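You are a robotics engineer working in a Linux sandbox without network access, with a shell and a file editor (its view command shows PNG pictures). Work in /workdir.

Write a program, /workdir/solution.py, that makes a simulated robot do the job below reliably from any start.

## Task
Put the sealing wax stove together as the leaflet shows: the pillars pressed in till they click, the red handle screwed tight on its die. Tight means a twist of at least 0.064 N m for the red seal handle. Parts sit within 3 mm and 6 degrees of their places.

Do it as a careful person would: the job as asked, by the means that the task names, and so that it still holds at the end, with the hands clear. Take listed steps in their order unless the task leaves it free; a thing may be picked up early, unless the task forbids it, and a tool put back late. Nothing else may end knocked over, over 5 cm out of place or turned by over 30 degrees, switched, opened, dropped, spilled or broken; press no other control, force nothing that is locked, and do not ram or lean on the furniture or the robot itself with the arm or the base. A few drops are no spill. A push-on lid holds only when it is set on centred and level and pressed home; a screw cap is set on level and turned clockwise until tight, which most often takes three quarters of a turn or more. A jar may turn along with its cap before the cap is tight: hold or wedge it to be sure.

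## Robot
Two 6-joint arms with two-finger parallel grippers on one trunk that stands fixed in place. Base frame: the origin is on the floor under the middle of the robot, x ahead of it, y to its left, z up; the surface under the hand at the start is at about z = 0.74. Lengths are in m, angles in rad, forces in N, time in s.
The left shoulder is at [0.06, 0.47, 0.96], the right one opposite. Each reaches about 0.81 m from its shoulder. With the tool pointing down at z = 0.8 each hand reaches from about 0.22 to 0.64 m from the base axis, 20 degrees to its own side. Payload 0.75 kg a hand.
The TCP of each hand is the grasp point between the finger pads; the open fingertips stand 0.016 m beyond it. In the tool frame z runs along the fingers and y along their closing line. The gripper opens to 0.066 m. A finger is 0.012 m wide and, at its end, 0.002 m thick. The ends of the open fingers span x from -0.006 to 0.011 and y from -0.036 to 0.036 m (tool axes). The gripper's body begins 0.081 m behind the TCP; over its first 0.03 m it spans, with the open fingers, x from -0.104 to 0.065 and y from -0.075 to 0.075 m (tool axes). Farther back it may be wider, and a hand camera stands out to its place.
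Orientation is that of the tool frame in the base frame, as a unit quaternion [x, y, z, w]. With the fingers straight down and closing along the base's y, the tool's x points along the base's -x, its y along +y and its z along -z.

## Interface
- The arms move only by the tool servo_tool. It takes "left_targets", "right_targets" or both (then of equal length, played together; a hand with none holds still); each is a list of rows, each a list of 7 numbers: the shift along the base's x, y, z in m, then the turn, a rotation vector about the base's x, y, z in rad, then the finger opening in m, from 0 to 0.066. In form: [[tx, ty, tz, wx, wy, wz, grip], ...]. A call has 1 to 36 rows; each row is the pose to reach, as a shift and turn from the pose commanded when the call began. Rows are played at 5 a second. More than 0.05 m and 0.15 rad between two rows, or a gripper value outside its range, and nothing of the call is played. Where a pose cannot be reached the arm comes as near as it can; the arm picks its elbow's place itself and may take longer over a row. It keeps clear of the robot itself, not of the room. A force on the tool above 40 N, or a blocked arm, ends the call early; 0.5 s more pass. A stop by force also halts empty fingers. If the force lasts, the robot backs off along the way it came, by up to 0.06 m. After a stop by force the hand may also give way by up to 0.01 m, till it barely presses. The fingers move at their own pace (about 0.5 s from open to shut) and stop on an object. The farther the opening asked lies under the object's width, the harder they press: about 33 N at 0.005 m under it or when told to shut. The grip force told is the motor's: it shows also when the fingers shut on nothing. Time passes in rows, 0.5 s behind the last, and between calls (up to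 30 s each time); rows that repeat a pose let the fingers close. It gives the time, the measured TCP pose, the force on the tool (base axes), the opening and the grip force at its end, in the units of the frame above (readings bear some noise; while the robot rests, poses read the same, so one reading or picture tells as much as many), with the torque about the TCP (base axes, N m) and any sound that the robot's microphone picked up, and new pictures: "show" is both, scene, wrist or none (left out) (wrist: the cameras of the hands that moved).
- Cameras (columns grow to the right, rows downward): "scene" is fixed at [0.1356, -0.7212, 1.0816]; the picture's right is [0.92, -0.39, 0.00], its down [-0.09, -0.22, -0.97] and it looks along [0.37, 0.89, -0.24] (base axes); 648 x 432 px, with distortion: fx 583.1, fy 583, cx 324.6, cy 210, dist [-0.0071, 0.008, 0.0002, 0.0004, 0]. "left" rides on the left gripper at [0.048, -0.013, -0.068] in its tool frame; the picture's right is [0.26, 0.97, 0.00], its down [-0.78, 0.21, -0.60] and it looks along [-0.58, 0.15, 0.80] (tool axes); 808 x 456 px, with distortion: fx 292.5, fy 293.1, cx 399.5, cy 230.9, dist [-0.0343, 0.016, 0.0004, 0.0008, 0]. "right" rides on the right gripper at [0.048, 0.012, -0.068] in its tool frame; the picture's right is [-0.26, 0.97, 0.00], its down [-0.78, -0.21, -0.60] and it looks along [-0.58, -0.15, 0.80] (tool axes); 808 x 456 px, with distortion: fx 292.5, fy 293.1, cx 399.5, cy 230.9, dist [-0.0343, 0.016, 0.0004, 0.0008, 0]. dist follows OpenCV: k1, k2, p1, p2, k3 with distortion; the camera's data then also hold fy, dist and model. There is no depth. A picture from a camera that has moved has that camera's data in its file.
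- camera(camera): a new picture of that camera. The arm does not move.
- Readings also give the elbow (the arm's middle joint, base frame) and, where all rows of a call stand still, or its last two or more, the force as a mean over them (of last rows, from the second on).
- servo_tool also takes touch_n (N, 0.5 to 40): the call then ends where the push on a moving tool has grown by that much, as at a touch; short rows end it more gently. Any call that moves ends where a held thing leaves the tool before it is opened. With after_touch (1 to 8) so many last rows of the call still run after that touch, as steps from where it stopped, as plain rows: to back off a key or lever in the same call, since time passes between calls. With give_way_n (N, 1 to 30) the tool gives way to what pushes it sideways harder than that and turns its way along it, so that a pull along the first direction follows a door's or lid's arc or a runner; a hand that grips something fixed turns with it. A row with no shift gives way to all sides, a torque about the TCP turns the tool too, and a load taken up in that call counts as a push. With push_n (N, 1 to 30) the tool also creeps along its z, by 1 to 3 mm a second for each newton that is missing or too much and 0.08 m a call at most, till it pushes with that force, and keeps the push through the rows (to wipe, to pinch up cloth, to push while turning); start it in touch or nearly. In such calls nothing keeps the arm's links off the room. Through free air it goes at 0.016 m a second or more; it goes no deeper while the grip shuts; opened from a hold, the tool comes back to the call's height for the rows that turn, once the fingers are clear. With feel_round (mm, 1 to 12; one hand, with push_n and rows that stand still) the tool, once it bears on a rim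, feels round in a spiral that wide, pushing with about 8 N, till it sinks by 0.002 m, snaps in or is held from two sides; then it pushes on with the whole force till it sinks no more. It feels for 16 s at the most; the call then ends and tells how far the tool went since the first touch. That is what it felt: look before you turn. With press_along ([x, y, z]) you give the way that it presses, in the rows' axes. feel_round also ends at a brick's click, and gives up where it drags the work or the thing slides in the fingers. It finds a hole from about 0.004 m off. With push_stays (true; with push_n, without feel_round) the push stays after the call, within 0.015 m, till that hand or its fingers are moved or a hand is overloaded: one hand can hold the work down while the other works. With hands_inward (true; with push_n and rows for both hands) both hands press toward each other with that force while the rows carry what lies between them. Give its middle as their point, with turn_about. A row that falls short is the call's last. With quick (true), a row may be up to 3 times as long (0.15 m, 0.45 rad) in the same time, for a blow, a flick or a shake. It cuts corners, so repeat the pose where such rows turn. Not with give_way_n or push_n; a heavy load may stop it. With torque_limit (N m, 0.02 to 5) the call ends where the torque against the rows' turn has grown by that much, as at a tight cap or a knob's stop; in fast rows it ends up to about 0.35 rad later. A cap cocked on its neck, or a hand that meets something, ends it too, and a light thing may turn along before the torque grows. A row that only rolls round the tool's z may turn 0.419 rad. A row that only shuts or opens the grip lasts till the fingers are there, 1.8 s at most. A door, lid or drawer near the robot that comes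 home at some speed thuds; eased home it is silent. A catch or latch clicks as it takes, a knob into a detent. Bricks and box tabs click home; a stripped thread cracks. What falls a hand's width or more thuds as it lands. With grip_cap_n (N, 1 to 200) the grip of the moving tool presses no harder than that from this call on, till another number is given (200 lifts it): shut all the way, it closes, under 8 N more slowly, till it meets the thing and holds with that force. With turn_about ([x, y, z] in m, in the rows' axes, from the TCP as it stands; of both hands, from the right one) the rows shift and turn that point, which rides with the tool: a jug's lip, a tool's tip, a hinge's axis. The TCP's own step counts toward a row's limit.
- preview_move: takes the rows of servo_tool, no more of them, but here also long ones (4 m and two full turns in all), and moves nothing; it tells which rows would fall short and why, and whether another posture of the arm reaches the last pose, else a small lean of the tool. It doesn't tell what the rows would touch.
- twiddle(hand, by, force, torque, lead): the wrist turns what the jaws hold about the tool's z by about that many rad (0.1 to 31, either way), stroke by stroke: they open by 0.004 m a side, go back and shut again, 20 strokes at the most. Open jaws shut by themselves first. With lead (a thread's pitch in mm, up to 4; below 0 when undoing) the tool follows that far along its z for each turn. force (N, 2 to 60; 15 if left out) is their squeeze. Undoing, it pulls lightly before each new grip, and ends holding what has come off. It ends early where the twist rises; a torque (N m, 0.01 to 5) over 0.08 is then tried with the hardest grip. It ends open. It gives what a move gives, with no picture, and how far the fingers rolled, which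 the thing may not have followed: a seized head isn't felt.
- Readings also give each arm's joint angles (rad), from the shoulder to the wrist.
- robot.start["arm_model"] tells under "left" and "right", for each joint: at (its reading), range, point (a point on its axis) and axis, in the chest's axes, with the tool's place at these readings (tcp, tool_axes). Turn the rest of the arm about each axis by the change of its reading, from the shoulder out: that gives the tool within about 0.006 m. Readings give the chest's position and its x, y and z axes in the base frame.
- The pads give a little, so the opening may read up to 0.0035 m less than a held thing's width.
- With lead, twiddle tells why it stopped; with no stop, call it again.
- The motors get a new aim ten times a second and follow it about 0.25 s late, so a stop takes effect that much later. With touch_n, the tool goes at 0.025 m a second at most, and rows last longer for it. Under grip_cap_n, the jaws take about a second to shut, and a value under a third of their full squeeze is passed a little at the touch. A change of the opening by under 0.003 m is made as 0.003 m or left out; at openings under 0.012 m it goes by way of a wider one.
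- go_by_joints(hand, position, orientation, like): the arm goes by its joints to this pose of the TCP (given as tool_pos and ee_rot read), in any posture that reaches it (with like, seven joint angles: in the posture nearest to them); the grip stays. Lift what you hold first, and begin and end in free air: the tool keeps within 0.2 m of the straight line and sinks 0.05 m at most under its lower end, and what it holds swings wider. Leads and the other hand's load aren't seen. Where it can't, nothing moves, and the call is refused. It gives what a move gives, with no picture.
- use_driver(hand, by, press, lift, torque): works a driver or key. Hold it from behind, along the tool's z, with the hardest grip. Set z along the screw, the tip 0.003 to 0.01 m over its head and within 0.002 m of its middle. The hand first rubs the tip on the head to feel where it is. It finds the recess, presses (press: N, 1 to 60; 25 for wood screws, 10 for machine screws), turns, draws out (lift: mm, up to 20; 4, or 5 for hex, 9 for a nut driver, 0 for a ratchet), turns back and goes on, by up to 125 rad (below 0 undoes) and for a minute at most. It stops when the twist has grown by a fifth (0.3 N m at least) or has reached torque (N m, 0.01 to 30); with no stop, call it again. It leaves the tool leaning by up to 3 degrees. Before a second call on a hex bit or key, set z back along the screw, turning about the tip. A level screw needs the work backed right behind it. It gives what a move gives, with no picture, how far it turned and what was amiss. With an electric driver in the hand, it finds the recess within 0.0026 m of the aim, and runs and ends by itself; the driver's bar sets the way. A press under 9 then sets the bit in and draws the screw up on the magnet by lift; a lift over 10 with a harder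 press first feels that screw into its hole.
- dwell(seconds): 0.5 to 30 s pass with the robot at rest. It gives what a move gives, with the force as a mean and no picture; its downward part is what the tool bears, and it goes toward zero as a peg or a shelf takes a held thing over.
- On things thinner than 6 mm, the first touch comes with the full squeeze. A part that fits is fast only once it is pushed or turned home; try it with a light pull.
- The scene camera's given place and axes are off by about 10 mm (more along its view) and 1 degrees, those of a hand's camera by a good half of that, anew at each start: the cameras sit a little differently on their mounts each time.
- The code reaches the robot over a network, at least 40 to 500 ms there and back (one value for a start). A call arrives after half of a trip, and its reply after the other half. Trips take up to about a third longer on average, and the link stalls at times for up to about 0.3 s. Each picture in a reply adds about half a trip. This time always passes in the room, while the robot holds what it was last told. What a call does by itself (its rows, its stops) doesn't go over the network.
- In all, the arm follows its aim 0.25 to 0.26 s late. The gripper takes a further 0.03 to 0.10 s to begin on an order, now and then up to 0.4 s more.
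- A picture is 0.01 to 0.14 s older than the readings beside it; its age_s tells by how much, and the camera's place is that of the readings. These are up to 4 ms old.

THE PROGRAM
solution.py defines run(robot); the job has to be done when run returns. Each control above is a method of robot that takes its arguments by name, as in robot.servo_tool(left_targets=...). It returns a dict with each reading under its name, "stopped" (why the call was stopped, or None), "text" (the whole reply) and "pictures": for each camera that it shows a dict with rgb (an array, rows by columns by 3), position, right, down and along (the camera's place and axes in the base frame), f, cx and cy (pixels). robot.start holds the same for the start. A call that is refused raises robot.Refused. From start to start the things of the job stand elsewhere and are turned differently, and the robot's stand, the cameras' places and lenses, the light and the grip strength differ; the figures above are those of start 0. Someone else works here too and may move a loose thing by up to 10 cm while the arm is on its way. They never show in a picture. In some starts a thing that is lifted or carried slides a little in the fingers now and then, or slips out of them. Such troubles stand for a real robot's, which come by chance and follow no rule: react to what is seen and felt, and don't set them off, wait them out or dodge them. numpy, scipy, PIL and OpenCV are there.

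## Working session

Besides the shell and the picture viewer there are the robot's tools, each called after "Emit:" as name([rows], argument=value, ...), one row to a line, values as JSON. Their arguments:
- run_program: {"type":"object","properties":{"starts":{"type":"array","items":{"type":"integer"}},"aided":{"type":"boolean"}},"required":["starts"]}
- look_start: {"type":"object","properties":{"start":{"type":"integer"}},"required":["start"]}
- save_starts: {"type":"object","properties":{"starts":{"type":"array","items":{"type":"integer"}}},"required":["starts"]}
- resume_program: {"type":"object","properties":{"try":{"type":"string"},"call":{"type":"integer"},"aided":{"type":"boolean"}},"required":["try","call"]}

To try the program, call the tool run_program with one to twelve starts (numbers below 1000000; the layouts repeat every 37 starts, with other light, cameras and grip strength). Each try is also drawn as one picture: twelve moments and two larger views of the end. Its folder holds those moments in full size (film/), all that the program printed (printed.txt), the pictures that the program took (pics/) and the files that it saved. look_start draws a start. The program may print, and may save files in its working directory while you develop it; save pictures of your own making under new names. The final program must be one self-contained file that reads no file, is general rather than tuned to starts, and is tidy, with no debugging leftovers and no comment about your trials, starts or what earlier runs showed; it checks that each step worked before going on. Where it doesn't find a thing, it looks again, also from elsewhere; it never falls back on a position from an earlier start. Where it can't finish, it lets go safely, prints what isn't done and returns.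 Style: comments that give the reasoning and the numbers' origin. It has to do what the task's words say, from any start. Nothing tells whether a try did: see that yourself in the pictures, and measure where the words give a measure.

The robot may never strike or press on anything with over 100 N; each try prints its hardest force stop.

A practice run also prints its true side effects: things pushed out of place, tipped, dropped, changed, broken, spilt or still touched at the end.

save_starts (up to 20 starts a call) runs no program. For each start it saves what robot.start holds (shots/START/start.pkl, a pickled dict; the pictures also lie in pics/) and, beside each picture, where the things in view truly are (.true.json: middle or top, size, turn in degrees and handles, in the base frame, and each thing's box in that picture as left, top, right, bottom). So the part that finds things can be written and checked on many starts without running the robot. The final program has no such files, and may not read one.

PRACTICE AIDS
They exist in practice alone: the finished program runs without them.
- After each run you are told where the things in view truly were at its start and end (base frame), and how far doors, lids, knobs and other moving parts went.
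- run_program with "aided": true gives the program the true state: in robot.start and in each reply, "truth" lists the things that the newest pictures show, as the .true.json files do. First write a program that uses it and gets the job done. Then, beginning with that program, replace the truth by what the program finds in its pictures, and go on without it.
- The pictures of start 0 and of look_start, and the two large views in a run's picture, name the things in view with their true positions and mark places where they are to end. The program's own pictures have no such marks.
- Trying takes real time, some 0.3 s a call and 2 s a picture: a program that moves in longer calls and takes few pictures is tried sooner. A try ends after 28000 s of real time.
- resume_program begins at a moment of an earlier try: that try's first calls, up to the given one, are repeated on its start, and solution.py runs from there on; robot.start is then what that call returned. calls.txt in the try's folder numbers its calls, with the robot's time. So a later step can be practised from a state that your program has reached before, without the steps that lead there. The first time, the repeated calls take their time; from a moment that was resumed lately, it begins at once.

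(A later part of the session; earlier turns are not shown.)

```bash
cd /workdir/dev; cat m_fit.py m_kin.py
```

```text
from m_model import *
# ------------------------------------------------- fitting shapes to pictures

def spread(shift, turn):
    """Covariance of a pose from its sigmas in mm and degrees (one or three each)."""
    return np.diag(np.r_[np.ones(3) * np.multiply(shift, MM), np.ones(3) * np.multiply(turn, DEG)] ** 2)


def visible_edges(view, bodies, blockers, spacing=5):
    """Edge samples of these bodies that the view shows, about `spacing` px apart."""
    pieces = []
    for body in bodies:
        near = max(min(body.distance(view.eye[None])[0], 0.6), 0.06)
        pieces.append(body.edges(view.eye, near * spacing / view.focal[0]))
    X, T = joined(pieces)
    ok = (apply(inv(view.T), X)[:, 2] > 0.02) & view.shows(view.project(X))
    X, T = X[ok], T[ok]
    for body in list(bodies) + [b for b in blockers if b not in bodies]:
        if len(X):
            ok = ~body.blocks(view.eye, X)
            X, T = X[ok], T[ok]
    return X, T


class Matches:
    """Model edge points in one view, each with the picture's edges near it."""

    def __init__(self, view, X, T, reach):
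        self.view, self.X, self.uv = view, X, view.project(X)
        along = unit(view.project(X + 1e-4 * T) - self.uv)
        self.normal = np.c_[-along[:, 1], along[:, 0]]
        self.offset, strength = view.edges_across(self.uv, self.normal, reach)
        # Grain makes steps of up to 4 % of the brightness; real edges mostly over 20 %.
        self.trust = np.clip((strength - 0.04) / 0.16, 0, 1)

    def across(self, X):
        return ((self.view.project(X) - self.uv) * self.normal).sum(-1)

    def weigh(self, D, pivot, scale):
        """Residuals, robust weights and Jacobian, with the model moved by D."""
        X = apply(D, self.X)
        at = self.across(X[None] + np.vstack([np.zeros(3), 1e-5 * np.eye(3)])[:, None])
        slope = (at[1:] - at[0]).T / 1e-5
        miss = self.offset - at[0][:, None]
        weight = self.trust / (1 + (miss / scale) ** 2) ** 2
        best = weight.argmax(1)[:, None]
        miss, weight = (np.take_along_axis(a, best, 1)[:, 0] for a in (miss, weight))
        return miss, weight, np.c_[slope, np.cross(X - pivot, slope)]


class Fit:
    """What a fit found: its information matrix, and how many samples met an edge."""

    def __init__(self, info, hits, count):
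        self.info, self.hits, self.count = info, hits, count
        self.share = hits / max(count, 1)


# Edges are found to about 0.3 px, but some ten neighbours err alike.
EDGE_VARIANCE = 0.3 ** 2 * 10


def fit_pose(views, sample, mover, prior, cov, reaches, pivot):
    """Move mover.T, a body or the one view's camera, till the edges agree.

    sample(view) gives the model's edge points; prior and cov (about the pivot)
    hold the pose in the directions that the pictures leave open.
    """
    is_camera = mover is views[0]
    stiffness = np.linalg.inv(cov)
    result = Fit(np.zeros((6, 6)), 0, 0)
    for reach in reaches:
        found = [(view, *sample(view)) for view in views]
        found = [Matches(*f, reach) for f in found if len(f[1])]
        if not found:
            return Fit(np.zeros((6, 6)), 0, 0)
        start = mover.T
        for scale in np.array([0.6, 0.45, 0.35, 0.35]) * reach:
            D = np.eye(4) if is_camera else mover.T @ inv(start)
            miss, weight, J = (np.concatenate(a) for a in zip(*(m.weigh(D, pivot, scale) for m in found)))
            J = -J if is_camera else J
            weighted = J.T * weight / (EDGE_VARIANCE * max(1.0, scale) ** 2)
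            info = weighted @ J
            pull = weighted @ miss + stiffness @ change(mover.T, prior, pivot)
            mover.T = nudged(mover.T, np.linalg.solve(info + stiffness, pull), pivot)
        result = Fit(info, weight.sum(), len(weight))
    return result


def edge_field(view, blur):
    """Per pixel, how strongly and which way edges run, for coarse searches."""
    g = cv2.GaussianBlur(view.rgb, (0, 0), blur)
    level = 25 + g.mean(2, keepdims=True)
    gx, gy = (cv2.Sobel(g, -1, *d) * blur / 8 / level for d in ((1, 0), (0, 1)))
    field = np.dstack([(gx * gx).sum(2), (gx * gy).sum(2), (gy * gy).sum(2)])
    field /= field[..., :1] + field[..., 2:] + 0.06 ** 2
    field[view.hidden] = 0
    return field


def field_scores(view, field, X, T):
    """For each row of edge points X with tangents T, the agreement with the field."""
    uv = view.project(X)
    t = unit(view.project(X + 1e-4 * T) - uv)
    tx, ty = t[..., 0], t[..., 1]
    uv = uv.astype(np.float32)
    f = cv2.remap(field, uv[..., 0], uv[..., 1], cv2.INTER_LINEAR)
    # Edges along the tangent count in full, crossing ones by half against it.
    return (f[..., 0] * (ty * ty - tx * tx / 2) - f[..., 1] * 3 * tx * ty
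            + f[..., 2] * (tx * tx - ty * ty / 2)).sum(-1)


def likely_poses(views, sample, mover, cov, pivot, blur, tries=3000, keep=4):
    """Draw poses around mover.T as cov spreads them; return the best few."""
    is_camera = mover is views[0]
    draws = np.random.default_rng(0).multivariate_normal(np.zeros(6), cov, tries)
    draws[0] = 0
    R = Rotation.from_rotvec(draws[:, 3:]).as_matrix()
    score = np.zeros(tries)
    for view in views:
        X, T = (a[::max(1, len(a) // 150)] for a in sample(view))
        if not len(X):
            continue
        if is_camera:
            X, T = (X - pivot - draws[:, None, :3]) @ R + pivot, T @ R
        else:
            X, T = (X - pivot) @ R.swapaxes(1, 2) + pivot + draws[:, None, :3], T @ R.swapaxes(1, 2)
        score += field_scores(view, edge_field(view, blur), X, T)
    return [nudged(mover.T, draws[k], pivot) for k in np.argsort(-score)[:keep]]


def best_fit(views, sample, mover, starts, cov, reaches, pivot):
    """Fit from each of several starting poses and keep the one that meets most edges."""
    prior, tried = mover.T, []
    for T in starts:
        mover.T = T
        fit = fit_pose(views, sample, mover, prior, cov, reaches, pivot)
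        tried.append((fit, mover.T))
    fit, mover.T = max(tried, key=lambda t: t[0].hits * t[0].share)
    return fit


def finger_edges(opening):
    X, T = [], []
    for side in (-1, 1):
        for a, b, first, last, count in FINGER_LINES:
            a, b = on_finger([a, b], side, opening)
            X.append(a + np.linspace(first, last, count)[:, None] * (b - a))
            T.append(np.tile(unit(b - a), (count, 1)))
    return np.vstack(X), np.vstack(T)


def find_mount(view, told, opening):
    """Where the camera sits on the hand, from the outline of the open fingers."""
    view.T = told
    X, T = finger_edges(opening)
    uv = view.project(X[::3])
    t = unit(view.project(X[::3] + 1e-4 * T[::3]) - uv)
    normal = np.c_[-t[:, 1], t[:, 0]]
    inside = view.project(np.array([on_finger((2, 6, -3), np.sign(y), opening) for y in X[::3, 1]]))
    normal *= np.sign(((uv - inside) * normal).sum(1))[:, None]
    light = np.log(cv2.GaussianBlur(view.rgb, (0, 0), 1.5).max(2) + 15)

    def lit(uv):
        uv = uv.astype(np.float32)
        return cv2.remap(light, uv[..., 0], uv[..., 1], cv2.INTER_LINEAR, borderMode=cv2.BORDER_REPLICATE)

    # The black fingers are darker than all behind them; mounts are off by some 6 mm.
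    shift = np.zeros(3)
    for span, step, gap in ((21, 1.5, 5), (2, 0.5, 2)):
        grid = np.arange(-span, span + 0.1, step) * MM
        grid = np.stack(np.meshgrid(grid, grid, grid), -1).reshape(-1, 3) + shift
        uv = view.project(X[None, ::3] - grid[:, None])
        shift = grid[np.clip(lit(uv + gap * normal) - lit(uv - gap * normal), -0.6, 0.6).mean(1).argmax()]
    view.T = shifted(told, shift)
    fit = fit_pose([view], lambda v: (X, T), view, told, spread(6, 0.6), (6, 4, 2), told[:3, 3])
    return view.T, fit.share


def finger_mask(view, mount, opening):
    """The pixels that the hand's own fingers cover, with a margin of 4 px."""
    mask = np.zeros((view.height, view.width), np.uint8)
    rings = np.array([[(x, y, z) for x in xs for y in ys] for z, xs, ys in FINGER])
    for side in (-1, 1):
        for a, b in zip(rings, rings[1:]):
            corners = np.vstack([a, b])
            skin = corners[:, None] + np.linspace(0, 1, 8)[:, None, None, None] * (corners - corners[:, None])
            C = apply(inv(mount), on_finger(skin.reshape(-1, 3), side, opening))
            uv = view.pixels(C[(np.abs(C[:, :2]) < 2.5 * C[:, 2:]).all(1)])
            if len(uv):
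                cv2.fillConvexPoly(mask, cv2.convexHull(uv.round().astype(np.int32)), 1)
    return cv2.dilate(mask, np.ones((9, 9), np.uint8)) > 0
from m_fit import *
# ------------------------------------------------------------ the arm's build
# Six joints, all right-handed: waist (z), shoulder (y), elbow (y), forearm (z),
# wrist (y), roll (z).  At zero the arm points straight up.

def turn_about(axis, a):
    """Rotations about a coordinate axis, by one angle or by an array of them."""
    i, j = (axis + 1) % 3, (axis + 2) % 3
    R = np.zeros(np.shape(a) + (3, 3))
    R[..., axis, axis] = 1
    R[..., i, i] = R[..., j, j] = np.cos(a)
    R[..., j, i] = np.sin(a)
    R[..., i, j] = -R[..., j, i]
    return R


def turn_y(a):
    return turn_about(1, a)


def turn_z(a):
    return turn_about(2, a)


def leaning(heading, lean, roll=0.0):
    """Tool axes with the fingers leaning from straight down towards the heading."""
    return turn_z(heading) @ turn_y(np.pi - lean) @ turn_z(roll)


class Chain:
    """Forward and inverse kinematics of one arm, in the robot's base frame."""

    def __init__(self, model, chest):
        point = np.array(model["point"], float)
        self.shoulder = point[1] + chest
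        upper = point[3] - point[1]
        self.upper = norm(upper)
        self.fore = norm(point[5] - point[3])
        self.hand = norm(model["tcp"] - point[5])
        # The upper arm is cranked: its line leans ahead of the shoulder's reading.
        ahead = np.cross(unit(model["axis"][1]), EZ)
        self.crank = np.arctan2(upper @ ahead, upper[2]) - model["at"][1]
        self.limits = np.array(model["range"], float)[[0, 1, 3, 4, 5, 6]]
        # One arm is the other's mirror image: it counts its z joints the other way.
        mirror = np.sign(model["axis"][0][2])
        self.signs = np.array([mirror, 1, 1, mirror, 1, mirror])

    def frames(self, q):
        """The tool's pose, and each joint's axis and a point on it."""
        waist = turn_z(q[0])
        elbow = self.shoulder + waist @ turn_y(q[1] + self.crank)[:, 2] * self.upper
        fore = waist @ turn_y(q[1] + q[2])
        wrist = elbow + fore[:, 2] * self.fore
        rolled = fore @ turn_z(q[3])
        R = rolled @ turn_y(q[4]) @ turn_z(q[5])
        axes = np.array([EZ, waist[:, 1], waist[:, 1], fore[:, 2], rolled[:, 1], R[:, 2]])
        points = np.array([self.shoulder, self.shoulder, elbow, wrist, wrist, wrist])
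        return pose(wrist + R[:, 2] * self.hand, R), axes, points

    def forward(self, q):
        return self.frames(q)[0]

    def jacobian(self, q):
        T, axes, points = self.frames(q)
        return np.vstack([np.cross(axes, T[:3, 3] - points).T, axes.T])

    def to_wrist(self, T):
        return T[..., :3, 3] - T[..., :3, 2] * self.hand - self.shoulder

    def inverse(self, T, like=None):
        """Joint angles for tool poses, elbow up; a far wrist is drawn in to full stretch."""
        x, y, z = np.moveaxis(self.to_wrist(T), -1, 0)
        a, b = self.upper, self.fore
        bend = np.arccos(np.clip((x * x + y * y + z * z - a * a - b * b) / (2 * a * b), -1, 1))
        lift = np.arctan2(b * np.sin(bend), a + b * np.cos(bend))
        q1, q2, q3 = np.arctan2(y, x), np.arctan2(np.hypot(x, y), z) - lift - self.crank, bend + self.crank
        R = (turn_z(q1) @ turn_y(q2 + q3)).swapaxes(-1, -2) @ T[..., :3, :3]
        q4, q5 = np.arctan2(R[..., 1, 2], R[..., 0, 2]), np.arccos(np.clip(R[..., 2, 2], -1, 1))
        q6 = np.arctan2(R[..., 2, 1], -R[..., 2, 0])
        # The wrist has two postures for each pose; take the one nearer to `like`.
        flip = np.abs(wrap(q4 - (0.0 if like is None else like[3]))) > np.pi / 2
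        return np.stack([q1, q2, q3, wrap(q4 + np.pi * flip), q5 * (1 - 2 * flip), wrap(q6 + np.pi * flip)], -1)

    def strain(self, q):
        """How awkward these postures are for fine work; infinite beyond the joints' range."""
        spare = np.minimum(q - self.limits[:, 0], self.limits[:, 1] - q) - (0, 0.03, 0.05, 0, 0.1, 0.15)
        bend = q[..., 2] - self.crank
        # A stretched arm steers coarsely, and a straight wrist can't steer sideways.
        cost = (np.clip(0.8 - bend, 0, None) / 0.4) ** 2 + 0.15 * q[..., 3] ** 2 + 0.05 * q[..., 5] ** 2
        cost += (0.2 + np.sin(q[..., 3]) ** 2) * 2 * np.exp(-(q[..., 4] / 0.25) ** 2)
        return np.where((spare.min(-1) > 0) & (bend > 0.3), cost, np.inf)

    def levers(self, q):
        """Gravity's pull on each joint, as a share of its pull on the stretched arm."""
        T, axes, points = self.frames(q)
        # Rough shares of the arm's weight: at the elbow, the wrist and mid-hand.
        weights = ((0.40, points[2], 2), (0.35, points[3], 3), (0.25, (points[3] + T[:3, 3]) / 2, 6))
        torque = np.zeros(6)
        for share, place, joints in weights:
            torque[:joints] += share * (np.cross(place - points[:joints], -EZ) * axes[:joints]).sum(1)
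        return torque / np.array([1, 0.5, 0.2, 0.025, 0.025, 1])


class PoseError:
    """A Kalman filter for how far the hand truly lies from where it is read.

    The error is a sum of: an offset at each joint; a shift and turn fixed in the
    room; one fixed in the hand; bending and play under gravity; and a rest that
    is forgotten as the arm moves on.  The sigmas follow the robot's data sheet
    (some millimetres and 2 to 6 degrees in all).
    """

    SIGMA = np.r_[[0.008] * 3, [0.035] * 3, [0.006] * 3, [0.004] * 3, [0.001] * 3, [0.006] * 3,
                  [0.008] * 2, [0.02] * 2, [0.012] * 2]
    REST = np.array([0.0015, 0.0012, 0.0012, 0.007, 0.004, 0.007])

    def __init__(self, chain, q):
        self.chain, self.q = chain, q
        self.state = np.zeros(len(self.SIGMA) + 6)
        self.cov = np.diag(np.r_[self.SIGMA, self.REST] ** 2)

    def kept(self, q):
        return np.exp(-norm(q - self.q) / 0.5)

    def design(self, q):
        J, R, lever = self.chain.jacobian(q), self.chain.forward(q)[:3, :3], self.chain.levers(q)
        return np.hstack([J, np.eye(6), np.kron(np.eye(2), R), J[:, 1:5] * lever[1:5],
                          J[:, 3:5] * np.tanh(lever[3:5] / 0.1), J])

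    def at(self, q):
        """The error at these joint angles, as a change of pose about the TCP."""
        state = self.state.copy()
        state[-6:] *= self.kept(q)
        return self.design(q) @ state

    def advance(self, q):
        """Follow the arm to q; returns the covariance of the error there."""
        keep = np.r_[np.ones(len(self.SIGMA)), np.full(6, 0.97 * self.kept(q))]
        self.state = keep * self.state
        self.cov = np.outer(keep, keep) * self.cov
        self.cov[-6:, -6:] += np.diag((1 - keep[-6:] ** 2) * self.REST ** 2)
        self.q = q
        H = self.design(q)
        return H @ self.cov @ H.T + spread(0.2, 0.08)

    def correct(self, seen, info):
        """Take in a picture: `seen` is the fitted error, with this filter as its prior."""
        H = self.design(self.q)
        prior = H @ self.cov @ H.T + spread(0.2, 0.08)
        gain = self.cov @ H.T @ np.linalg.inv(prior)
        after = np.linalg.inv(np.linalg.inv(prior) + info)
        self.state = self.state + gain @ (seen - H @ self.state)
        self.cov = self.cov - gain @ (prior - after) @ gain.T
```

```bash
cd /workdir/dev; cat m_arm.py m_plan.py m_scene.py
```

```text
from m_kin import *
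# ------------------------------------------------------------ moving one hand

OPEN = 0.066
ROWS_A_CALL = 36
STIFFNESS = np.array([43, 265, 227, 10, 37, 10])  # N m per rad, of each joint


class Play:
    """How far each joint rests from its command: sag, and friction either way.

    lag = sag * lever + bias - way * (friction + loaded * |lever|), where way is
    the sign of the joint's last movement.  The four figures per joint start from
    measured means (mrad) and are learnt from every free move.
    """

    MEAN = np.array([[0, 0, 1.5, 0], [27, 0, 4, 14], [9, 0, 3, 6],
                     [4, 0, 3, 0], [4, 0, 4, 0], [0, 0, 3, 0]]) * 1e-3
    SIGMA = np.array([[0, 1, 1, 0], [8, 4, 3, 5], [5, 3, 3, 3],
                      [4, 2, 2, 1], [4, 2, 2, 1], [0, 2, 2, 0]]) * 1e-3
    SCATTER = 3e-3

    def __init__(self, chain):
        self.chain, self.figures = chain, self.MEAN.copy()
        self.cov = np.array([np.diag(s ** 2) for s in self.SIGMA])

    def terms(self, q, way):
        lever = self.chain.levers(q)
        return np.c_[lever, np.ones(6), -way, -way * np.abs(lever)]

    def lag(self, q, way):
        return (self.terms(q, way) * self.figures).sum(1)

    def learn(self, q, way, lag):
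        for j, h in enumerate(self.terms(q, way)):
            miss = lag[j] - h @ self.figures[j]
            if abs(way[j]) == 1 and abs(miss) < 0.03:
                gain = self.cov[j] @ h / (h @ self.cov[j] @ h + self.SCATTER ** 2)
                self.figures[j] += gain * miss
                self.cov[j] += np.diag(self.SIGMA[j] ** 2) * 0.01 - np.outer(gain, h @ self.cov[j])


def between(A, B, shift, turn):
    """Poses from A (left out) to B in steps of at most this shift and turn."""
    d = change(A, B)
    n = max(1, int(np.ceil(max(norm(d[:3]) / shift, norm(d[3:]) / turn))))
    return [nudged(A, d * k / n) for k in range(1, n + 1)]


class Hand:
    """One arm with its gripper and camera.  T is where the tool truly is."""

    def __init__(self, robot, name):
        self.robot, self.name = robot, name
        start = robot.start
        self.chain = Chain(start["arm_model"][name], np.array(start["chest position"]))
        self.held, self.hold, self.grip = None, None, OPEN
        self.take_in(start)
        self.error, self.play = PoseError(self.chain, self.q), Play(self.chain)
        self.command, self.in_step = self.read, False
        self.mount = None

    def take_in(self, reply):
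        self.reply = reply
        R = Rotation.from_quat(reply[self.name + "_ee_rot"]).as_matrix()
        self.read = pose(reply[self.name + "_tool_pos"], R)
        angles = np.delete(reply[self.name + "_joint angles"], 2) * self.chain.signs
        self.q = self.chain.inverse(self.read, angles)
        self.opening = reply[self.name + "_grip_width"]

    @property
    def T(self):
        return nudged(self.read, self.error.at(self.q))

    def joints_for(self, T, like):
        """The joint readings at which the tool truly lies at T."""
        q = self.chain.inverse(T, like)
        for _ in range(2):
            q = self.chain.inverse(nudged(T, -self.error.at(q)), q)
        return q

    def send(self, commands, grip=None, **options):
        """Play these commanded poses, in as many calls as it takes; tells what stopped them."""
        self.grip = self.grip if grip is None else float(np.clip(grip, 0, OPEN))
        queue = list(commands)
        while queue:
            # A row may be 0.05 m and 0.15 rad long; a rotation vector folds over at half a turn.
            rows = [np.zeros(6)]
            while queue and len(rows) <= ROWS_A_CALL and norm(rows[-1][3:]) < 2.6:
                step = change(self.command, queue[0]) - rows[-1]
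                parts = np.ceil(max(norm(step[:3]) / 0.0495, norm(step[3:]) / 0.149, 1))
                rows.append(rows[-1] + step / parts)
                if parts == 1:
                    queue.pop(0)
            targets = [row.tolist() + [self.grip] for row in rows[1:]]
            self.take_in(self.robot.servo_tool(**{self.name + "_targets": targets}, **options))
            if self.reply["stopped"] or "out of reach" in self.reply["text"]:
                # The robot then takes the measured pose for its command.
                self.command, self.in_step = self.read, False
                return self.reply["stopped"] or "out of reach"
            self.command = nudged(self.command, rows[-1])
        return None

    def squeeze(self, opening, force=200):
        """Move the fingers alone; such a row lasts till they are there."""
        self.send([self.command], grip=opening, grip_cap_n=force)

    def commanded(self, q, way, push=(0, 0, 0)):
        """The pose to command for the joints to read q while the tool pushes with this force."""
        torque = self.chain.jacobian(q)[:3].T @ push
        return self.chain.forward(q - self.play.lag(q, way) + torque / STIFFNESS)

    def follow(self, path, hold=1, pushes=None, free=True, **options):
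        """Play joint angles, leading each joint by its sag and friction."""
        start, way, commands = self.q, np.zeros(6), []
        for k, (before, q) in enumerate(zip([start] + path, path)):
            way = np.clip(way + (q - before) / 0.002, -1, 1)
            commands.append(self.commanded(q, way, np.zeros(3) if pushes is None else pushes[k]))
        stopped = self.send(commands + commands[-1:] * hold, **options)
        if free and self.in_step and pushes is None:
            moved = (np.abs(self.q - start) > 0.01) * way
            self.play.learn(self.q, moved, self.q - self.chain.inverse(self.command, self.q))
        return stopped

    def line(self, waypoints, step):
        """Joint angles that take the tool straight through these true poses."""
        path, here, q = [], self.T, self.q
        for goal in waypoints:
            for T in between(here, goal, step, 4 * step):
                q = self.joints_for(T, q)
                path.append(q)
            here = goal
        return path

    def move(self, *waypoints, step=0.03, **options):
        return self.follow(self.line(waypoints, step), **options)

    def swing(self, stops, **options):
        """Go through free air from one set of joint angles to the next, at a brisk pace."""
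        path = []
        for a, b in zip([self.q] + stops, stops):
            poses = [self.chain.forward(q) for q in np.linspace(a, b, 5)]
            pace = max(max(norm(d[:3]) / 0.044, norm(d[3:]) / 0.125) for d in map(change, poses, poses[1:]))
            path += list(np.linspace(a, b, 2 + int(max(4 * pace, np.abs(b - a).max() / 0.15)))[1:])
        stopped = self.follow(path, **options)
        if not stopped and not self.in_step:
            self.fix_command()
        return stopped

    def fix_command(self):
        """Rows count from the command, which isn't told; going by the joints sets it outright."""
        C = self.command
        try:
            self.take_in(self.robot.go_by_joints(
                hand=self.name, position=C[:3, 3].tolist(), like=np.insert(self.q * self.chain.signs, 2, 0).tolist(),
                orientation=Rotation.from_matrix(C[:3, :3]).as_quat().tolist()))
            self.in_step = not self.reply["stopped"]
        except self.robot.Refused:
            pass

    def strain(self, T):
        """How awkward each of these true tool poses is to work at."""
        return self.chain.strain(self.chain.inverse(T @ inv(self.T) @ self.read))

    def heading(self, p):
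        return np.arctan2(*(p - self.chain.shoulder)[1::-1])

    def calibrate(self, picture):
        view = View(picture)
        self.mount, share = find_mount(view, inv(self.read) @ view.told, self.opening)
        return share

    def look(self, landmarks, blockers=()):
        """Take a picture, and correct the hand's pose by the landmarks in it."""
        view = View(self.robot.camera(camera=self.name)["pictures"][self.name])
        view.hidden = finger_mask(view, self.mount, self.opening)
        cov, T = self.error.advance(self.q), self.T
        view.T, pivot = T @ self.mount, T[:3, 3]

        def sample(v):
            return visible_edges(v, landmarks, blockers)

        if np.sqrt(np.diag(cov)[3:]).max() > 0.8 * DEG:
            starts = likely_poses([view], sample, view, cov, pivot, 3)
            fit = best_fit([view], sample, view, starts, cov, (12, 6, 3, 2), pivot)
        else:
            fit = fit_pose([view], sample, view, view.T, cov, (8, 4, 2), pivot)
        view.fit = fit
        if fit.share > 0.4 and fit.count > 20:
            self.error.correct(change(self.read, view.T @ inv(self.mount)), fit.info)
        view.T = self.T @ self.mount
        return view
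from m_arm import *
# -------------------------------------------------------- ways to hold a part

PINCH = np.array([2.6, 0, 12]) * MM  # where the pads bear: 4 mm behind the fingertips


def pinches(place, width, bearings, leans, sides=(0,), depths=(0,), dislike=0.0):
    """Tool poses in a part's frame, their widths, and how little each is liked.

    The fingers pinch at a place (mm), close across a bearing, and lean from the
    part's axis; at a positive lean the camera is on the low side, where it sees
    the part's foot.  `sides` tilts the closing line, for a lying round grip.
    """
    poses, costs = [], []
    for bearing, lean, side, depth in product(bearings, leans, sides, depths):
        R = turn_about(0, side * DEG) @ leaning(bearing * DEG, lean * DEG)
        poses.append(pose(np.multiply(place, MM) - R @ (PINCH - depth * MM * EZ), R))
        costs.append(dislike + ((lean - 15) / 35) ** 2 + (side / 15) ** 2 + abs(depth - depths[0]) / 3)
    return np.array(poses), np.full(len(poses), width * MM), np.array(costs)


def gape(width):
    """The opening that goes round a thing with 9 mm to spare on each side."""
    return min(width + 18 * MM, OPEN)


class Kind:
    """What goes for all parts of one kind; lengths are given in mm."""

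    def __init__(self, name, entry, drop, turns, grasps, rest=(0, 0), force=200):
        self.name, self.force, self.solids = name, force, shape_of(name)
        # How far above its seat it meets its fit, and how far above it is let go.
        self.entry, self.drop = entry * MM, drop * MM
        # The turns about its axis that leave it looking the same.
        self.turns = pose(R=turn_z(np.arange(turns) * 2 * np.pi / turns))
        self.grasps, self.widths, self.dislike = (np.concatenate(a) for a in zip(*grasps))
        # How it lies on a flat top when left alone: its origin's height, and its tilt.
        self.rest = pose(rest[0] * MM * EZ, turn_y(rest[1] * DEG))
        self.points = Body(name, self.solids).outline()


def kinds():
    all_round, square = range(0, 360, 15), range(0, 360, 90)
    steep, any_lean = range(-40, 50, 5), range(-40, 70, 5)
    spoon = [pinches((x, 0, 15.8), 11.3, (0, 180), steep, range(-30, 31, 5), (0, -2), dislike)
             for x, dislike in ((52, 0), (90, 1.5))]
    table = [
        # The cup is thin aluminium: 10 N holds its 15 g and leaves no dent.
        Kind("tea light", 9, 4.5, 24, [pinches((0, 0, 13), 38, all_round, steep)], force=10),
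        Kind("pillar", 8, 2, 24, [pinches((0, 0, 27), 11.8, all_round, any_lean, depths=(0, -2))], rest=(5.9, 90)),
        Kind("hob", 8, 1, 4, [pinches((0, 0, 2.5), 56, square, steep, depths=(0, -2))]),
        Kind("spoon", 8, 1, 1, spoon, rest=(0.9, 6.5)),
        Kind("die", 10, 5.5, 4, [pinches((0, 0, 13), 23.6, square, any_lean),
                                 pinches((0, 0, 24.5), 7.9, all_round, range(10, 50, 5), dislike=3)]),
        Kind("handle", 9, 6, 24, [pinches((0, 0, 52), 26.4, all_round, any_lean, depths=(2, 0))], rest=(8.3, 83.8))]
    return {kind.name: kind for kind in table}


class Part(Body):
    """A part of the kit.  `seat` is its place in the base's frame."""

    def __init__(self, kind, seat, T=None):
        super().__init__(kind.name, kind.solids, T)
        self.kind, self.seat = kind, seat
        self.known, self.seated = T is not None, False
        self.views = []


def room(X, bodies):
    """How far each point is from the nearest of these bodies, up to 5 cm."""
    gap = np.full(len(X), 0.05)
    for body in bodies:
        local = apply(inv(body.T), X)
        for s in body.bulk:
            near = ((local - s.centre) ** 2).sum(1) < (s.span + 0.05) ** 2
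            if near.any():
                gap[near] = np.minimum(gap[near], s.distance(local[near]))
    return gap


def clearance(T, opening, bodies):
    """The hand's room to spare beyond its errors: 1 mm at the tips, 8 mm at its body."""
    X = hand_skin(opening)
    return (room(apply(T, X), bodies) - np.interp(X[:, 2], (-70 * MM, 16 * MM), (8 * MM, 1 * MM))).min()


def crowding(T, opening, bodies):
    """A cost for a tight approach along the fingers to this pose; infinite if it collides."""
    spare = clearance(T, opening, bodies)
    if spare > 0:
        spare = min(spare, clearance(backed(T, 0.02), opening, bodies), clearance(backed(T, 0.05), opening, bodies))
    return 2 * max(0.0, 1 - spare / (4 * MM)) ** 2 if spare > 0 else np.inf


def pose_costs(hand, T, floor):
    """Quick costs of many tool poses: the arm's strain, and nothing under the floor."""
    low = (T[..., 2, :3] @ HAND_CORNERS.T).min(-1) + T[..., 2, 3]
    level = np.abs(T[..., 2, 1]) < 0.55
    return np.where((low > floor + 8 * MM) & level, hand.strain(T), np.inf)


def cheapest(costs, extra, tries=150):
    """The index for which costs + extra(index) is least; extra is slow and never negative."""
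    best, least = None, np.inf
    for k in np.argsort(costs, axis=None)[:tries]:
        index = np.unravel_index(k, costs.shape)
        if costs[index] + 0.2 >= least:
            break
        total = costs[index] + extra(*index)
        if total < least:
            best, least = index, total
    return best, least


class Transfer:
    """The best way for one hand to take a part from a pose to any of some goals."""

    def __init__(self, hand, kind, start, goals, bodies, floor):
        self.hand, self.start = hand, start
        picks = start @ kind.grasps
        places = goals[:, None] @ kind.grasps
        place_costs = pose_costs(hand, places, floor)

        def place(g):
            return cheapest(place_costs[:, g], lambda k: crowding(places[k, g], kind.widths[g] + 0.010, bodies), 6)

        def extra(g):
            cost = crowding(picks[g], gape(kind.widths[g]), bodies)
            return cost + place(g)[1] - place_costs[:, g].min() if cost < np.inf else cost

        best, self.cost = cheapest(pose_costs(hand, picks, floor) + kind.dislike + place_costs.min(0), extra)
        if best is not None:
            self.grasp, self.width = kind.grasps[best[0]], kind.widths[best[0]]
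from m_plan import *
# ------------------------------------------------------- where everything is

def refit(body, views, blockers, cov, search=False):
    """Fit a body to these views, with cov for how far it may be from where it is thought."""
    def sample(view):
        return visible_edges(view, [body], blockers, 3)

    pivot = body.middle
    starts = likely_poses(views, sample, body, cov, pivot, 2.5, 1500) if search else [body.T]
    return best_fit(views, sample, body, starts, cov, (10, 5, 3, 2), pivot)


class Scene:
    """The board, the base and the parts, all in the robot's base frame."""

    def __init__(self, work):
        self.work, self.floor = work, work[2, 3] + TABLE * MM
        self.fixed = fixtures()
        for body in self.fixed:
            body.T = work
        self.ground = Body("ground", [Box((-900, 900), (-900, 900), (-99, TABLE)), Box(*FELT, (-99, 0))], work)
        self.base = Body("base", base_shape(), work)
        self.leaflet = None
        kind = kinds()

        def at(x, y, z, turn=0.0):
            return pose(np.multiply((x, y, z), MM), turn_z(turn))

        sx, sy = STOVE
        self.tea_light = Part(kind["tea light"], at(sx, sy, 9))
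        self.pillars = [Part(kind["pillar"], at(sx + x, sy + y, BASE_TOP - 8), work @ at(*slot, 3))
                        for (x, y), slot in zip(CORNERS, RACK_SLOTS)]
        self.hob = Part(kind["hob"], at(sx, sy, 62), work @ at(*HOB_RAILS, 12))
        self.spoon = Part(kind["spoon"], at(sx, sy, 58, -np.pi / 2))
        self.die = Part(kind["die"], at(*POCKET, 8))
        self.handle = Part(kind["handle"], at(*POCKET, 8 + 17.7))
        self.parts = [self.tea_light, *self.pillars, self.hob, self.spoon, self.die, self.handle]

    def things(self, but=None):
        """All that stands on the ground, as far as its place is known."""
        bodies = self.fixed[1:] + [self.base, self.leaflet] + [p for p in self.parts if p.known]
        return [b for b in bodies if b is not None and b is not but]

    def obstacles(self, but=None):
        return [self.ground] + self.things(but)

    def level(self, T):
        """The pose on the felt with the place and heading of T."""
        T = inv(self.work) @ T
        return self.work @ pose((*T[:2, 3], 0), turn_z(np.arctan2(T[1, 0], T[0, 0])))

    def follow_base(self, view):
        """Refit the base: it may have been nudged, and the fits go by how it looks from here."""
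        base, before = self.base, self.base.T
        for search, cov in ((False, spread((3, 3, 1.5), (0.4, 0.4, 1))), (True, spread((10, 10, 1.5), (0.4, 0.4, 4)))):
            base.T = self.level(before)
            fit = refit(base, [view], self.things(base), cov, search)
            if fit.count < 60 or fit.share > 0.5:
                break
        view.base_fit = fit
        if fit.count < 60 or fit.share <= 0.5:
            base.T = before
            return False
        for part in self.parts:
            if part.seated:
                part.T = base.T @ inv(before) @ part.T
        return True
```

```bash
cd /workdir/dev; cat m_work.py x_run.py x_6.py build.py
```

```text
from m_scene import *
# ------------------------------------------------- taking and setting parts

class Trouble(Exception):
    """A step didn't go as it should; the text says what was seen or felt."""


class Worker:
    """The two hands at work in the scene."""

    def __init__(self, robot):
        self.robot = robot
        self.hands = [Hand(robot, "left"), Hand(robot, "right")]
        self.scene, self.busy = None, None

    # ---- looking

    def look(self, hand):
        """A new picture, by which the hand, the base and a held part are placed anew."""
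        scene, part = self.scene, hand.held
        if part:
            part.T = hand.T @ hand.hold
        view = hand.look(scene.fixed, scene.things())
        if part:
            self.look_in_hand(hand, view)
        view.shows_base = scene.follow_base(view)
        return view

    def look_in_hand(self, hand, view):
        """Parts slide along the pads and swivel about the closing line, but hardly otherwise."""
        part, turn = hand.held, np.kron(np.eye(2), hand.T[:3, :3])
        for search, cov in ((False, spread((2, 0.7, 2), (1.5, 4, 2))), (True, spread((5, 0.7, 5), (2, 14, 4)))):
            part.T = hand.T @ hand.hold
            view.held_fit = refit(part, [view], self.scene.things(part), turn @ cov @ turn.T, search)
            if view.held_fit.share > 0.45:
                hand.hold = inv(hand.T) @ part.T
                return
        part.T = hand.T @ hand.hold

    def sight(self, hand, part):
        """Look at a part that isn't held; tells whether it is about where it was thought."""
        view, before = self.look(hand), part.T
        for search, cov in ((False, spread(3, 5)), (True, spread((8, 8, 3), (8, 8, 15)))):
            part.T = before
            view.part_fit = fit = refit(part, [view], self.scene.things(part), cov, search)
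            if fit.count > 30 and fit.share > 0.45:
                return True
        part.T = before
        return False

    # ---- going about

    def park_pose(self, hand):
        side = np.sign(hand.chain.shoulder[1])
        return pose(hand.chain.shoulder + (0.2, -0.12 * side, 0.03), leaning(-0.55 * side, 0.1))

    def way_is_free(self, hand, stops):
        """Whether hand and load keep 25 mm from all things, or less only near the two ends."""
        X = hand_skin(hand.opening)[::3]
        if hand.held:
            X = np.vstack([X, apply(hand.hold, hand.held.kind.points[::3])])
        bodies = self.scene.obstacles(hand.held)
        path = np.vstack([np.linspace(a, b, 2 + int(np.abs(b - a).max() / 0.05)) for a, b in zip(stops, stops[1:])])
        clouds = [apply(nudged(hand.chain.forward(q), hand.error.at(q)), X) for q in path]
        ends = [(cloud, room(cloud, bodies).min()) for cloud in (clouds[0], clouds[-1])]
        for cloud in clouds:
            need = min(0.7 * gap - 1 * MM + 0.2 * norm(cloud[0] - end[0]) for end, gap in ends)
            if room(cloud, bodies).min() < min(need, 0.025):
                return False
        return True

    def travel(self, hand, T, grip=None):
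        """Swing to a pose, rising at the shoulder no more than it takes to pass over things."""
        if self.busy not in (None, hand):
            other, self.busy = self.busy, None
            self.travel(other, self.park_pose(other))
        self.busy = hand
        goal, up = hand.joints_for(T, np.zeros(6)), -np.eye(6)[1]
        park = hand.joints_for(self.park_pose(hand), np.zeros(6))
        rises = [(0, 0), (0.07, 0), (0, 0.07), (0.07, 0.07), (0.15, 0), (0, 0.15), (0.15, 0.15), (0.25, 0.25)]
        for detour, (first, last) in product(([], [park]), rises):
            stops = [hand.q + first * up] * (first > 0) + detour + [goal + last * up] * (last > 0) + [goal]
            if self.way_is_free(hand, [hand.q] + stops):
                break
        hand.swing(stops, grip=grip)
        self.check(hand)

    def check(self, hand):
        """Raise Trouble if the last move was cut short or the held part is gone."""
        if hand.held and hand.opening < 0.5 * hand.held_width:
            hand.held.known, hand.held = False, None
            raise Trouble("the part slipped out of the fingers")
        if hand.reply["stopped"]:
            raise Trouble(hand.reply["stopped"])

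    def move(self, hand, *waypoints, **options):
        hand.move(*waypoints, **options)
        self.check(hand)

    # ---- taking

    def plan(self, part, start, goals):
        bodies = self.scene.obstacles(part)
        plans = [Transfer(hand, part.kind, start, goals, bodies, self.scene.floor) for hand in self.hands]
        return min(plans, key=lambda plan: plan.cost)

    def pick(self, part, plan):
        """Close in on a part, looking twice on the way; False if it isn't where it was."""
        hand, grasp = plan.hand, plan.grasp
        self.travel(hand, backed(part.T @ grasp, 0.07), gape(plan.width))
        for back, slack in ((0.022, 0.015), (0.0, 0.008)):
            before = part.T
            if not self.sight(hand, part):
                part.known = False
                return False
            if norm(change(before @ grasp, part.T @ grasp) * (1, 1, 1, .05, .05, .05)) > slack:
                return False
            self.move(hand, backed(part.T @ grasp, back), step=0.025 if back else 0.012)
        self.close_on(hand, part, grasp, plan.width)
        return True

    def close_on(self, hand, part, grasp, width):
        hand.squeeze(0, part.kind.force)
        # The pads give, so the opening reads up to 3.5 mm under the width.
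        if not -4.5 * MM < hand.opening - width < 3 * MM:
            found = hand.opening
            self.let_go(hand, gape(width))
            raise Trouble("the fingers shut to %.1f mm on the %s" % (found / MM, part.name))
        # Closing centres the part between the pads and squares it to them.
        hold, pinch = inv(hand.T) @ part.T, apply(grasp, PINCH)
        square = rotvec(turn_onto(hold[:3, :3] @ grasp[:3, 1], EY))
        hand.hold = nudged(hold, np.r_[-apply(hold, pinch)[1] * EY, square], apply(hold, pinch))
        hand.held, hand.held_width, part.seated = part, width, False

    def lift(self, hand):
        T = hand.T
        self.move(hand, shifted(T, 0.012 * EZ), shifted(T, 0.04 * EZ), step=0.014, hold=0)

    def let_go(self, hand, opening, back=0.04):
        if hand.held:
            hand.held.T, hand.held = hand.T @ hand.hold, None
        hand.squeeze(opening)
        if back:
            hand.move(backed(hand.T, back), step=0.02, hold=0)

    # ---- setting

    def choose_turn(self, hand, goals):
        """Which of these equal goals suits the part as it now sits in the hand."""
        poses, bodies = goals @ inv(hand.hold), self.scene.obstacles(hand.held)
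        best, _ = cheapest(pose_costs(hand, poses, self.scene.floor),
                           lambda k: crowding(poses[k], hand.held_width + 0.008, bodies), 12)
        if best is None:
            raise Trouble("the %s can't be set as it sits in the fingers" % hand.held.name)
        return best[0]

    def miss(self, part):
        """The part's offset from its seat, in the base's frame, and its tilt."""
        T = inv(self.scene.base.T) @ part.T
        return T[:3, 3] - part.seat[:3, 3], angle(T[:3, 2], EZ)

    def seat_goals(self, part):
        return self.scene.base.T @ shifted(part.seat, part.kind.drop * EZ) @ part.kind.turns

    def lower_in(self, hand, part):
        """Bring the held part over its seat and feel it in.

        The arm lands a millimetre or so off, about the play of these fits.  A
        part that lands on the rim tells by how much, and the next try aims off by that.
        """
        kind, base, aim = part.kind, self.scene.base, np.zeros(3)
        seat = part.seat @ kind.turns[self.choose_turn(hand, self.seat_goals(part))]

        def over(height):
            return base.T @ shifted(seat, aim + (kind.entry + height * MM) * EZ) @ inv(hand.hold)

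        self.travel(hand, over(25))
        self.look(hand)
        self.move(hand, over(5), step=0.01)
        self.look(hand)
        for _ in range(10):
            self.move(hand, over(3), over(-4.5), step=0.003, free=False)
            self.look(hand)
            off, tilt = self.miss(part)
            if off[2] < kind.entry - 2 * MM and tilt < 6 * DEG:
                if off[2] > kind.drop + 1.5 * MM:
                    self.move(hand, over((kind.drop - kind.entry) / MM), step=0.003, free=False)
                return
            aim = np.clip(aim - 0.7 * off * (1, 1, 0), -4 * MM, 4 * MM)
        raise Trouble("the %s didn't go into its place" % part.name)

    def press_home(self, hand, pillar):
        """Hold a standing pillar upright by its spigot and press on its shoulder till it clicks."""
        R = hand.T[:3, :3]
        corner = np.array([6.8 if R[2, 0] < 0 else -1.5, 0, 16]) * MM

        def on_shoulder(height):
            return pose(apply(self.scene.base.T @ pillar.seat, (52 + height) * MM * EZ) - R @ corner, R)

        self.move(hand, backed(on_shoulder(3), 0.008), step=0.015)
        self.look(hand)
        self.move(hand, on_shoulder(2.5), step=0.004)
        hand.squeeze(0)
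        clicked = False
        if 3 * MM < hand.opening < 7 * MM:
            q, force = hand.joints_for(on_shoulder(0), hand.q), 0
            way = np.sign(q - hand.q)
            # The soft joints press the harder the farther the command lies beyond the touch.
            for more in (12, 19, 25, 31):
                stopped = hand.send([hand.commanded(q, way, -f * EZ) for f in ((force + more) / 2, more, more)])
                clicked, force = "snap" in hand.reply.get("heard", ""), more
                if clicked or stopped:
                    break
            if not stopped:
                hand.send([hand.commanded(q, way * k, -force / 2 * k * EZ) for k in (1, 0)])
        self.let_go(hand, 0.018, 0.025)
        return clicked
from m_work import *
import pickle, time, sys, types, os, traceback
U6=np.repeat([MM,DEG],3)
np.set_printoptions(precision=1,suppress=True,linewidth=190)
class Log:
    def __init__(s, robot):
        s.r=robot; s.rec=[]; s.Refused=robot.Refused; s.start=robot.start; s.base=0
        s.rec.append(('start',{},s.pack(robot.start),{}))
        s.truth={}; s.things=[]; s.t=0; s.note(robot.start)
    def note(s,o):
        s.last=o; s.t=o.get('time',s.t)
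        if o.get('truth'):
            s.things=o['truth']
            for t in o['truth']: s.truth[t['name']]=t
    def pack(s,o):
        o=dict(o)
        if 'pictures' in o:
            P={}
            for c,p in o['pictures'].items():
                p=dict(p); p.pop('rgb'); P[c]=p
            o['pictures']=P
        for c in ('left','right','scene'): o.pop(c,None)
        return o
    def tag(s,**k): s.rec[-1][3].update(k)
    @property
    def n(s): return len(s.rec)-1+s.base
    def __getattr__(s,n):
        if n.startswith('__'): raise AttributeError(n)
        f=getattr(s.r,n)
        def g(**k):
            o=f(**k); s.rec.append((n,k,s.pack(o),{})); s.note(o)
            if o.get('heard') or o.get('stopped'): print(s.n,'   !!',o.get('heard'),o.get('stopped'))
            return o
        return g
    def save(s): pickle.dump((s.base,s.rec),open('log.pkl','wb'))
def register():
    m=types.ModuleType('sol'); m.__dict__.update(globals()); sys.modules['sol']=m
    for v in list(globals().values()):
        if isinstance(v,type) and v.__module__==Body.__module__ and v is not Body: v.__module__='sol'
    Body.__module__='sol'
def checkpoint(w,step):
    r=w.robot; w.robot=None; keep=[(p,p.views) for p in w.scene.parts]
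    for p,v in keep: p.views=[]
    for h in w.hands: h.robot=None; h.reply=r.pack(h.reply)
    pickle.dump((w,step,r.n),open('ck_%03d.pkl'%r.n,'wb')); w.robot=r
    for p,v in keep: p.views=v
    for h in w.hands: h.robot=r
    print('--- step',step,'call',r.n,'t',r.t)
def W_(w,p): return apply(inv(w.scene.work),p)/MM
def spy():
    look,move,swing,squeeze,sight=Worker.look,Hand.follow,Hand.swing,Hand.squeeze,Worker.sight
    def fs(f): return '%d/%.2f'%(f.count,f.share)
    def near(w,part):
        c=[t for t in w.robot.things if part.name.split()[0] in t['name']]
        if not c: return ''
        t=min(c,key=lambda t:norm(t['centre']-part.middle)); return 'true %s t%s y%s'%(W_(w,t['centre']),t['tilt'],t['yaw'])
    def desc(w,p): return '%s foot %s axis %s yaw %.0f %s'%(p.name,W_(w,p.T[:3,3]),p.T[:3,2]/DEG,np.arctan2(p.T[1,0],p.T[0,0])/DEG,near(w,p))
    def l(w,h):
        T=h.T; hold=h.hold; v=look(w,h); r=w.robot
        r.tag(cam=v.T,tool=h.T,hand=h.name,mount=h.mount,opening=h.opening,base=w.scene.base.T,work=w.scene.work,parts=[(p.name,p.T,p.known) for p in w.scene.parts])
        print(r.n,'look',fs(v.fit),'inn',change(T,h.T)/U6,'base',fs(v.base_fit),change(w.scene.work,w.scene.base.T)/U6)
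        if h.held: print('     held',fs(v.held_fit),'slid',change(hold,h.hold,PINCH)/U6,'miss',w.miss(h.held)[0]/MM,'%.1f'%(w.miss(h.held)[1]/DEG),near(w,h.held))
        w.last_view=v; return v
    def s(w,h,p):
        T=p.T; ok=sight(w,h,p); w.robot.tag(parts=[(p.name,p.T,p.known) for p in w.scene.parts])
        print('     sight',ok,fs(w.last_view.part_fit),'moved',change(T,p.T,p.middle)/U6,desc(w,p)); w.last_view=None; return ok
    def rep(h,tag,q):
        want=nudged(h.chain.forward(q),h.error.at(q))
        print(h.robot.n,tag,h.name[0],'t%.1f'%h.robot.t,'off',change(want,h.T)/U6,'F',h.reply[h.name+'_contact_force'],'g%.1f'%(h.opening/MM),'q',h.q)
    def m(h,path,*a,**k): st=move(h,path,*a,**k); rep(h,'move',path[-1]); return st
    def sq(h,*a,**k): q=h.q; squeeze(h,*a,**k); rep(h,'grip',q)
    Worker.look,Hand.follow,Hand.squeeze,Worker.sight=l,m,sq,s
def from_truth(w,part,name):
    t=w.robot.truth[name]; k=part.kind; c=np.array(t['centre'])
    mid={'tea light':(0,0,10.5),'die':(0,0,13.5),'handle':(0,0,34),'spoon':(45,0,11)}[part.name]
    def put(yaw):
        R=turn_z(yaw)@k.rest[:3,:3]; return pose(c-R@np.multiply(mid,MM),R)
    part.T=put(t['yaw']*DEG); part.known=True
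    if part.name=='handle':
        h=w.hands[1]; R=leaning(h.heading(c),.3); w.travel(h,backed(pose(c,R),.09)); v=w.look(h); best=[]
        for a in range(24):
            part.T=put(a*15*DEG); f=refit(part,[v],[],spread(3,6)); best.append((f.share,a,part.T))
        part.T=max(best)[2]; print('handle',max(best)[:2])
def run(robot):
    register(); spy(); r=Log(robot); t0=time.time()
    try:
        if RESUME:
            w,step,r.base=pickle.load(open(RESUME,'rb')); w.robot=r
            for h in w.hands: h.robot=r
            K=kinds()
            for p in w.scene.parts: p.kind=K[p.name]; p.solids=p.kind.solids; p.bulk=[s for s in p.solids if s.span>0]
        else:
            w=Worker(r); step=0
            for h in w.hands: print('mount %.2f'%h.calibrate(r.start['pictures'][h.name]))
            w.scene=Scene(pose(np.array(r.truth['wax project board']['centre'])*[1,1,0]+[.05,-.02,.747]))
            for h in w.hands[::-1]:
                p=apply(w.scene.work,[-.16,.17 if h.name=='left' else -.15,.2]); h.swing([h.joints_for(pose(p,leaning(h.heading(p),.1)),np.zeros(6))]); w.look(h)
            w.busy=w.hands[0]; h=w.hands[1]; h.swing([h.joints_for(w.park_pose(h),np.zeros(6))])
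            sc=w.scene
            for p,n in ((sc.tea_light,'tea light'),(sc.spoon,'wax melting spoon'),(sc.die,'square brass seal die'),(sc.handle,'red seal handle')): from_truth(w,p,n)
        for k in range(step,len(STEPS)):
            w.last_view=None; checkpoint(w,k); STEPS[k](w)
    except Exception: traceback.print_exc(file=sys.stdout)
    finally: r.save(); print('real',time.time()-t0)
def put(w,part):
    for _ in range(3):
        plan=w.plan(part,part.T,w.seat_goals(part)); print('plan',part.name,plan.hand.name,plan.cost)
        if w.pick(part,plan): break
    h=plan.hand; w.lift(h); w.look(h); w.lower_in(h,part); return h
def simple(name):
    def f(w):
        part=getattr(w.scene,name); h=put(w,part); w.let_go(h,h.held_width+.01); part.T=shifted(part.T,-w.miss(part)[0][2]*EZ); w.sight(h,part); part.seated=True; print('RESULT',name,w.miss(part)[0]/MM,w.miss(part)[1]/DEG)
    return f
def pillar(k):
    def f(w):
        part=w.scene.pillars[k]; h=put(w,part); w.let_go(h,.022,0); part.T=w.scene.base.T@part.seat; part.seated=True; print('RESULT click',w.press_home(h,part))
    return f
from x_run import *
RESUME=None
def tr(w,h,tag):
    t=w.robot.truth['red seal handle']; d=w.robot.truth['square brass seal die']; b=w.robot.truth['walnut stove base']
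    print('   >>',tag,'handle',W_(w,t['centre']),t['tilt'],t['yaw'],'die',W_(w,d['centre']),d['tilt'],d['yaw'],'base',W_(w,b['centre']),b['yaw'],'torque',h.reply[h.name+'_torque'],'lag',np.round((h.q-h.chain.inverse(h.command,h.q))*1e3),h.reply[h.name+'_finger_force'])
def about(w,T,a):
    c=(w.scene.base.T@w.scene.handle.seat); return nudged(T,np.r_[0,0,0,a*c[:3,2]],c[:3,3])
def handle(w):
    part=w.scene.handle
    plan=w.plan(part,part.T,w.seat_goals(part)); w.pick(part,plan)
    h=plan.hand; w.lift(h); w.look(h)
    kind,base,aim=part.kind,w.scene.base,np.zeros(3)
    seat=part.seat@kind.turns[(w.choose_turn(h,w.seat_goals(part))+2)%24]
    over=lambda z: base.T@shifted(seat,aim+(kind.entry+z*MM)*EZ)@inv(h.hold)
    w.travel(h,over(25)); w.look(h); w.move(h,over(5),step=.01); w.look(h)
    for k in range(4):
        w.move(h,over(3),over(-5),step=.003,free=False); w.look(h); off,_=w.miss(part); tr(w,h,'peck')
        if off[2]<kind.entry-.0012: break
        aim=aim-.7*off*(1,1,0)
    T=over(-6); bodies=w.scene.obstacles(part); a=0
    while a<3 and np.isfinite(h.strain(about(w,T,-a-.1))) and clearance(about(w,T,-a-.1),.035,bodies)>0: a+=.1
    print('first stroke',a); w.T1=T; w.a1=a
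    for b in np.linspace(0,a,4)[1:]:
        h.move(about(w,T,-b),step=.025,free=False); tr(w,h,'turn')
    w.look(h); w.let_go(h,.036,.02); w.sight(h,part); tr(w,h,'released')
def plan_strokes(w):
    part=w.scene.handle; bodies=w.scene.obstacles(part); best=(-1,)
    for h in w.hands:
        for lean in range(0,55,5):
            G=pinches((0,0,53),26.4,range(-720,0,5),[lean])[0][:72]
            P=w.scene.base.T@shifted(part.seat,.004*EZ)@G; c=pose_costs(h,P,w.scene.floor); q=h.chain.inverse(P)
            ok=[c[k]<5 and clearance(P[k],.035,bodies)>0 for k in range(72)]
            for k in range(72):
                n=0
                while n<71 and ok[(k-n)%72] and ok[(k-n-1)%72] and np.abs(q[(k-n)%72]-q[(k-n-1)%72]).max()<.3: n+=1
                if n*5-lean*1.5>best[0]: best=(n*5-lean*1.5,h,lean,n*5,P[k])
    print('strokes',best[1].name,best[2:4]); return best[1],best[4],best[3]*DEG
def screw(w):
    h,T,a=plan_strokes(w); part=w.scene.handle; a=min(a,2.6)
    w.travel(h,backed(T,.05),.036); w.sight(h,part); h,T,a=plan_strokes(w); a=min(a,2.6); w.move(h,T,step=.015); limit=.1
    for k in range(16):
        h.squeeze(0); tr(w,h,'shut')
        st=h.move(*[about(w,T,-b) for b in np.linspace(0,a,12)[1:]],step=.03,free=False,torque_limit=limit,hold=0); tr(w,h,'stroke limit %.2f'%limit)
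        done=np.dot(rotvec(h.T[:3,:3]@T[:3,:3].T),-EZ); print('   turned',done/DEG)
        if st: limit*=1.5
        h.squeeze(.036); tr(w,h,'open')
        if limit>1.2 or 'crack' in h.reply.get('heard',''): break
        h.move(*[about(w,T,-b) for b in np.linspace(done,0,8)],step=.035)
        if k%4==3: w.sight(h,part)
    w.move(h,backed(h.T,.05)); w.sight(h,part)
STEPS=[simple('die'),handle,screw]
import sys,re
seen=[]
def add(m):
    if m in seen: return ''
    seen.append(m); out=''; body=[]
    for l in open('/workdir/dev/'+m+'.py').read().split('\n'):
        g=re.match(r'from ([mx]_\w+) import \*',l)
        if g: out+=add(g.group(1))
        else: body.append(l)
    return out+('\n\n' if out else '')+'\n'.join(body).strip('\n')+'\n'
open('/workdir/solution.py','w').write(add(sys.argv[1]))
print(seen)
```

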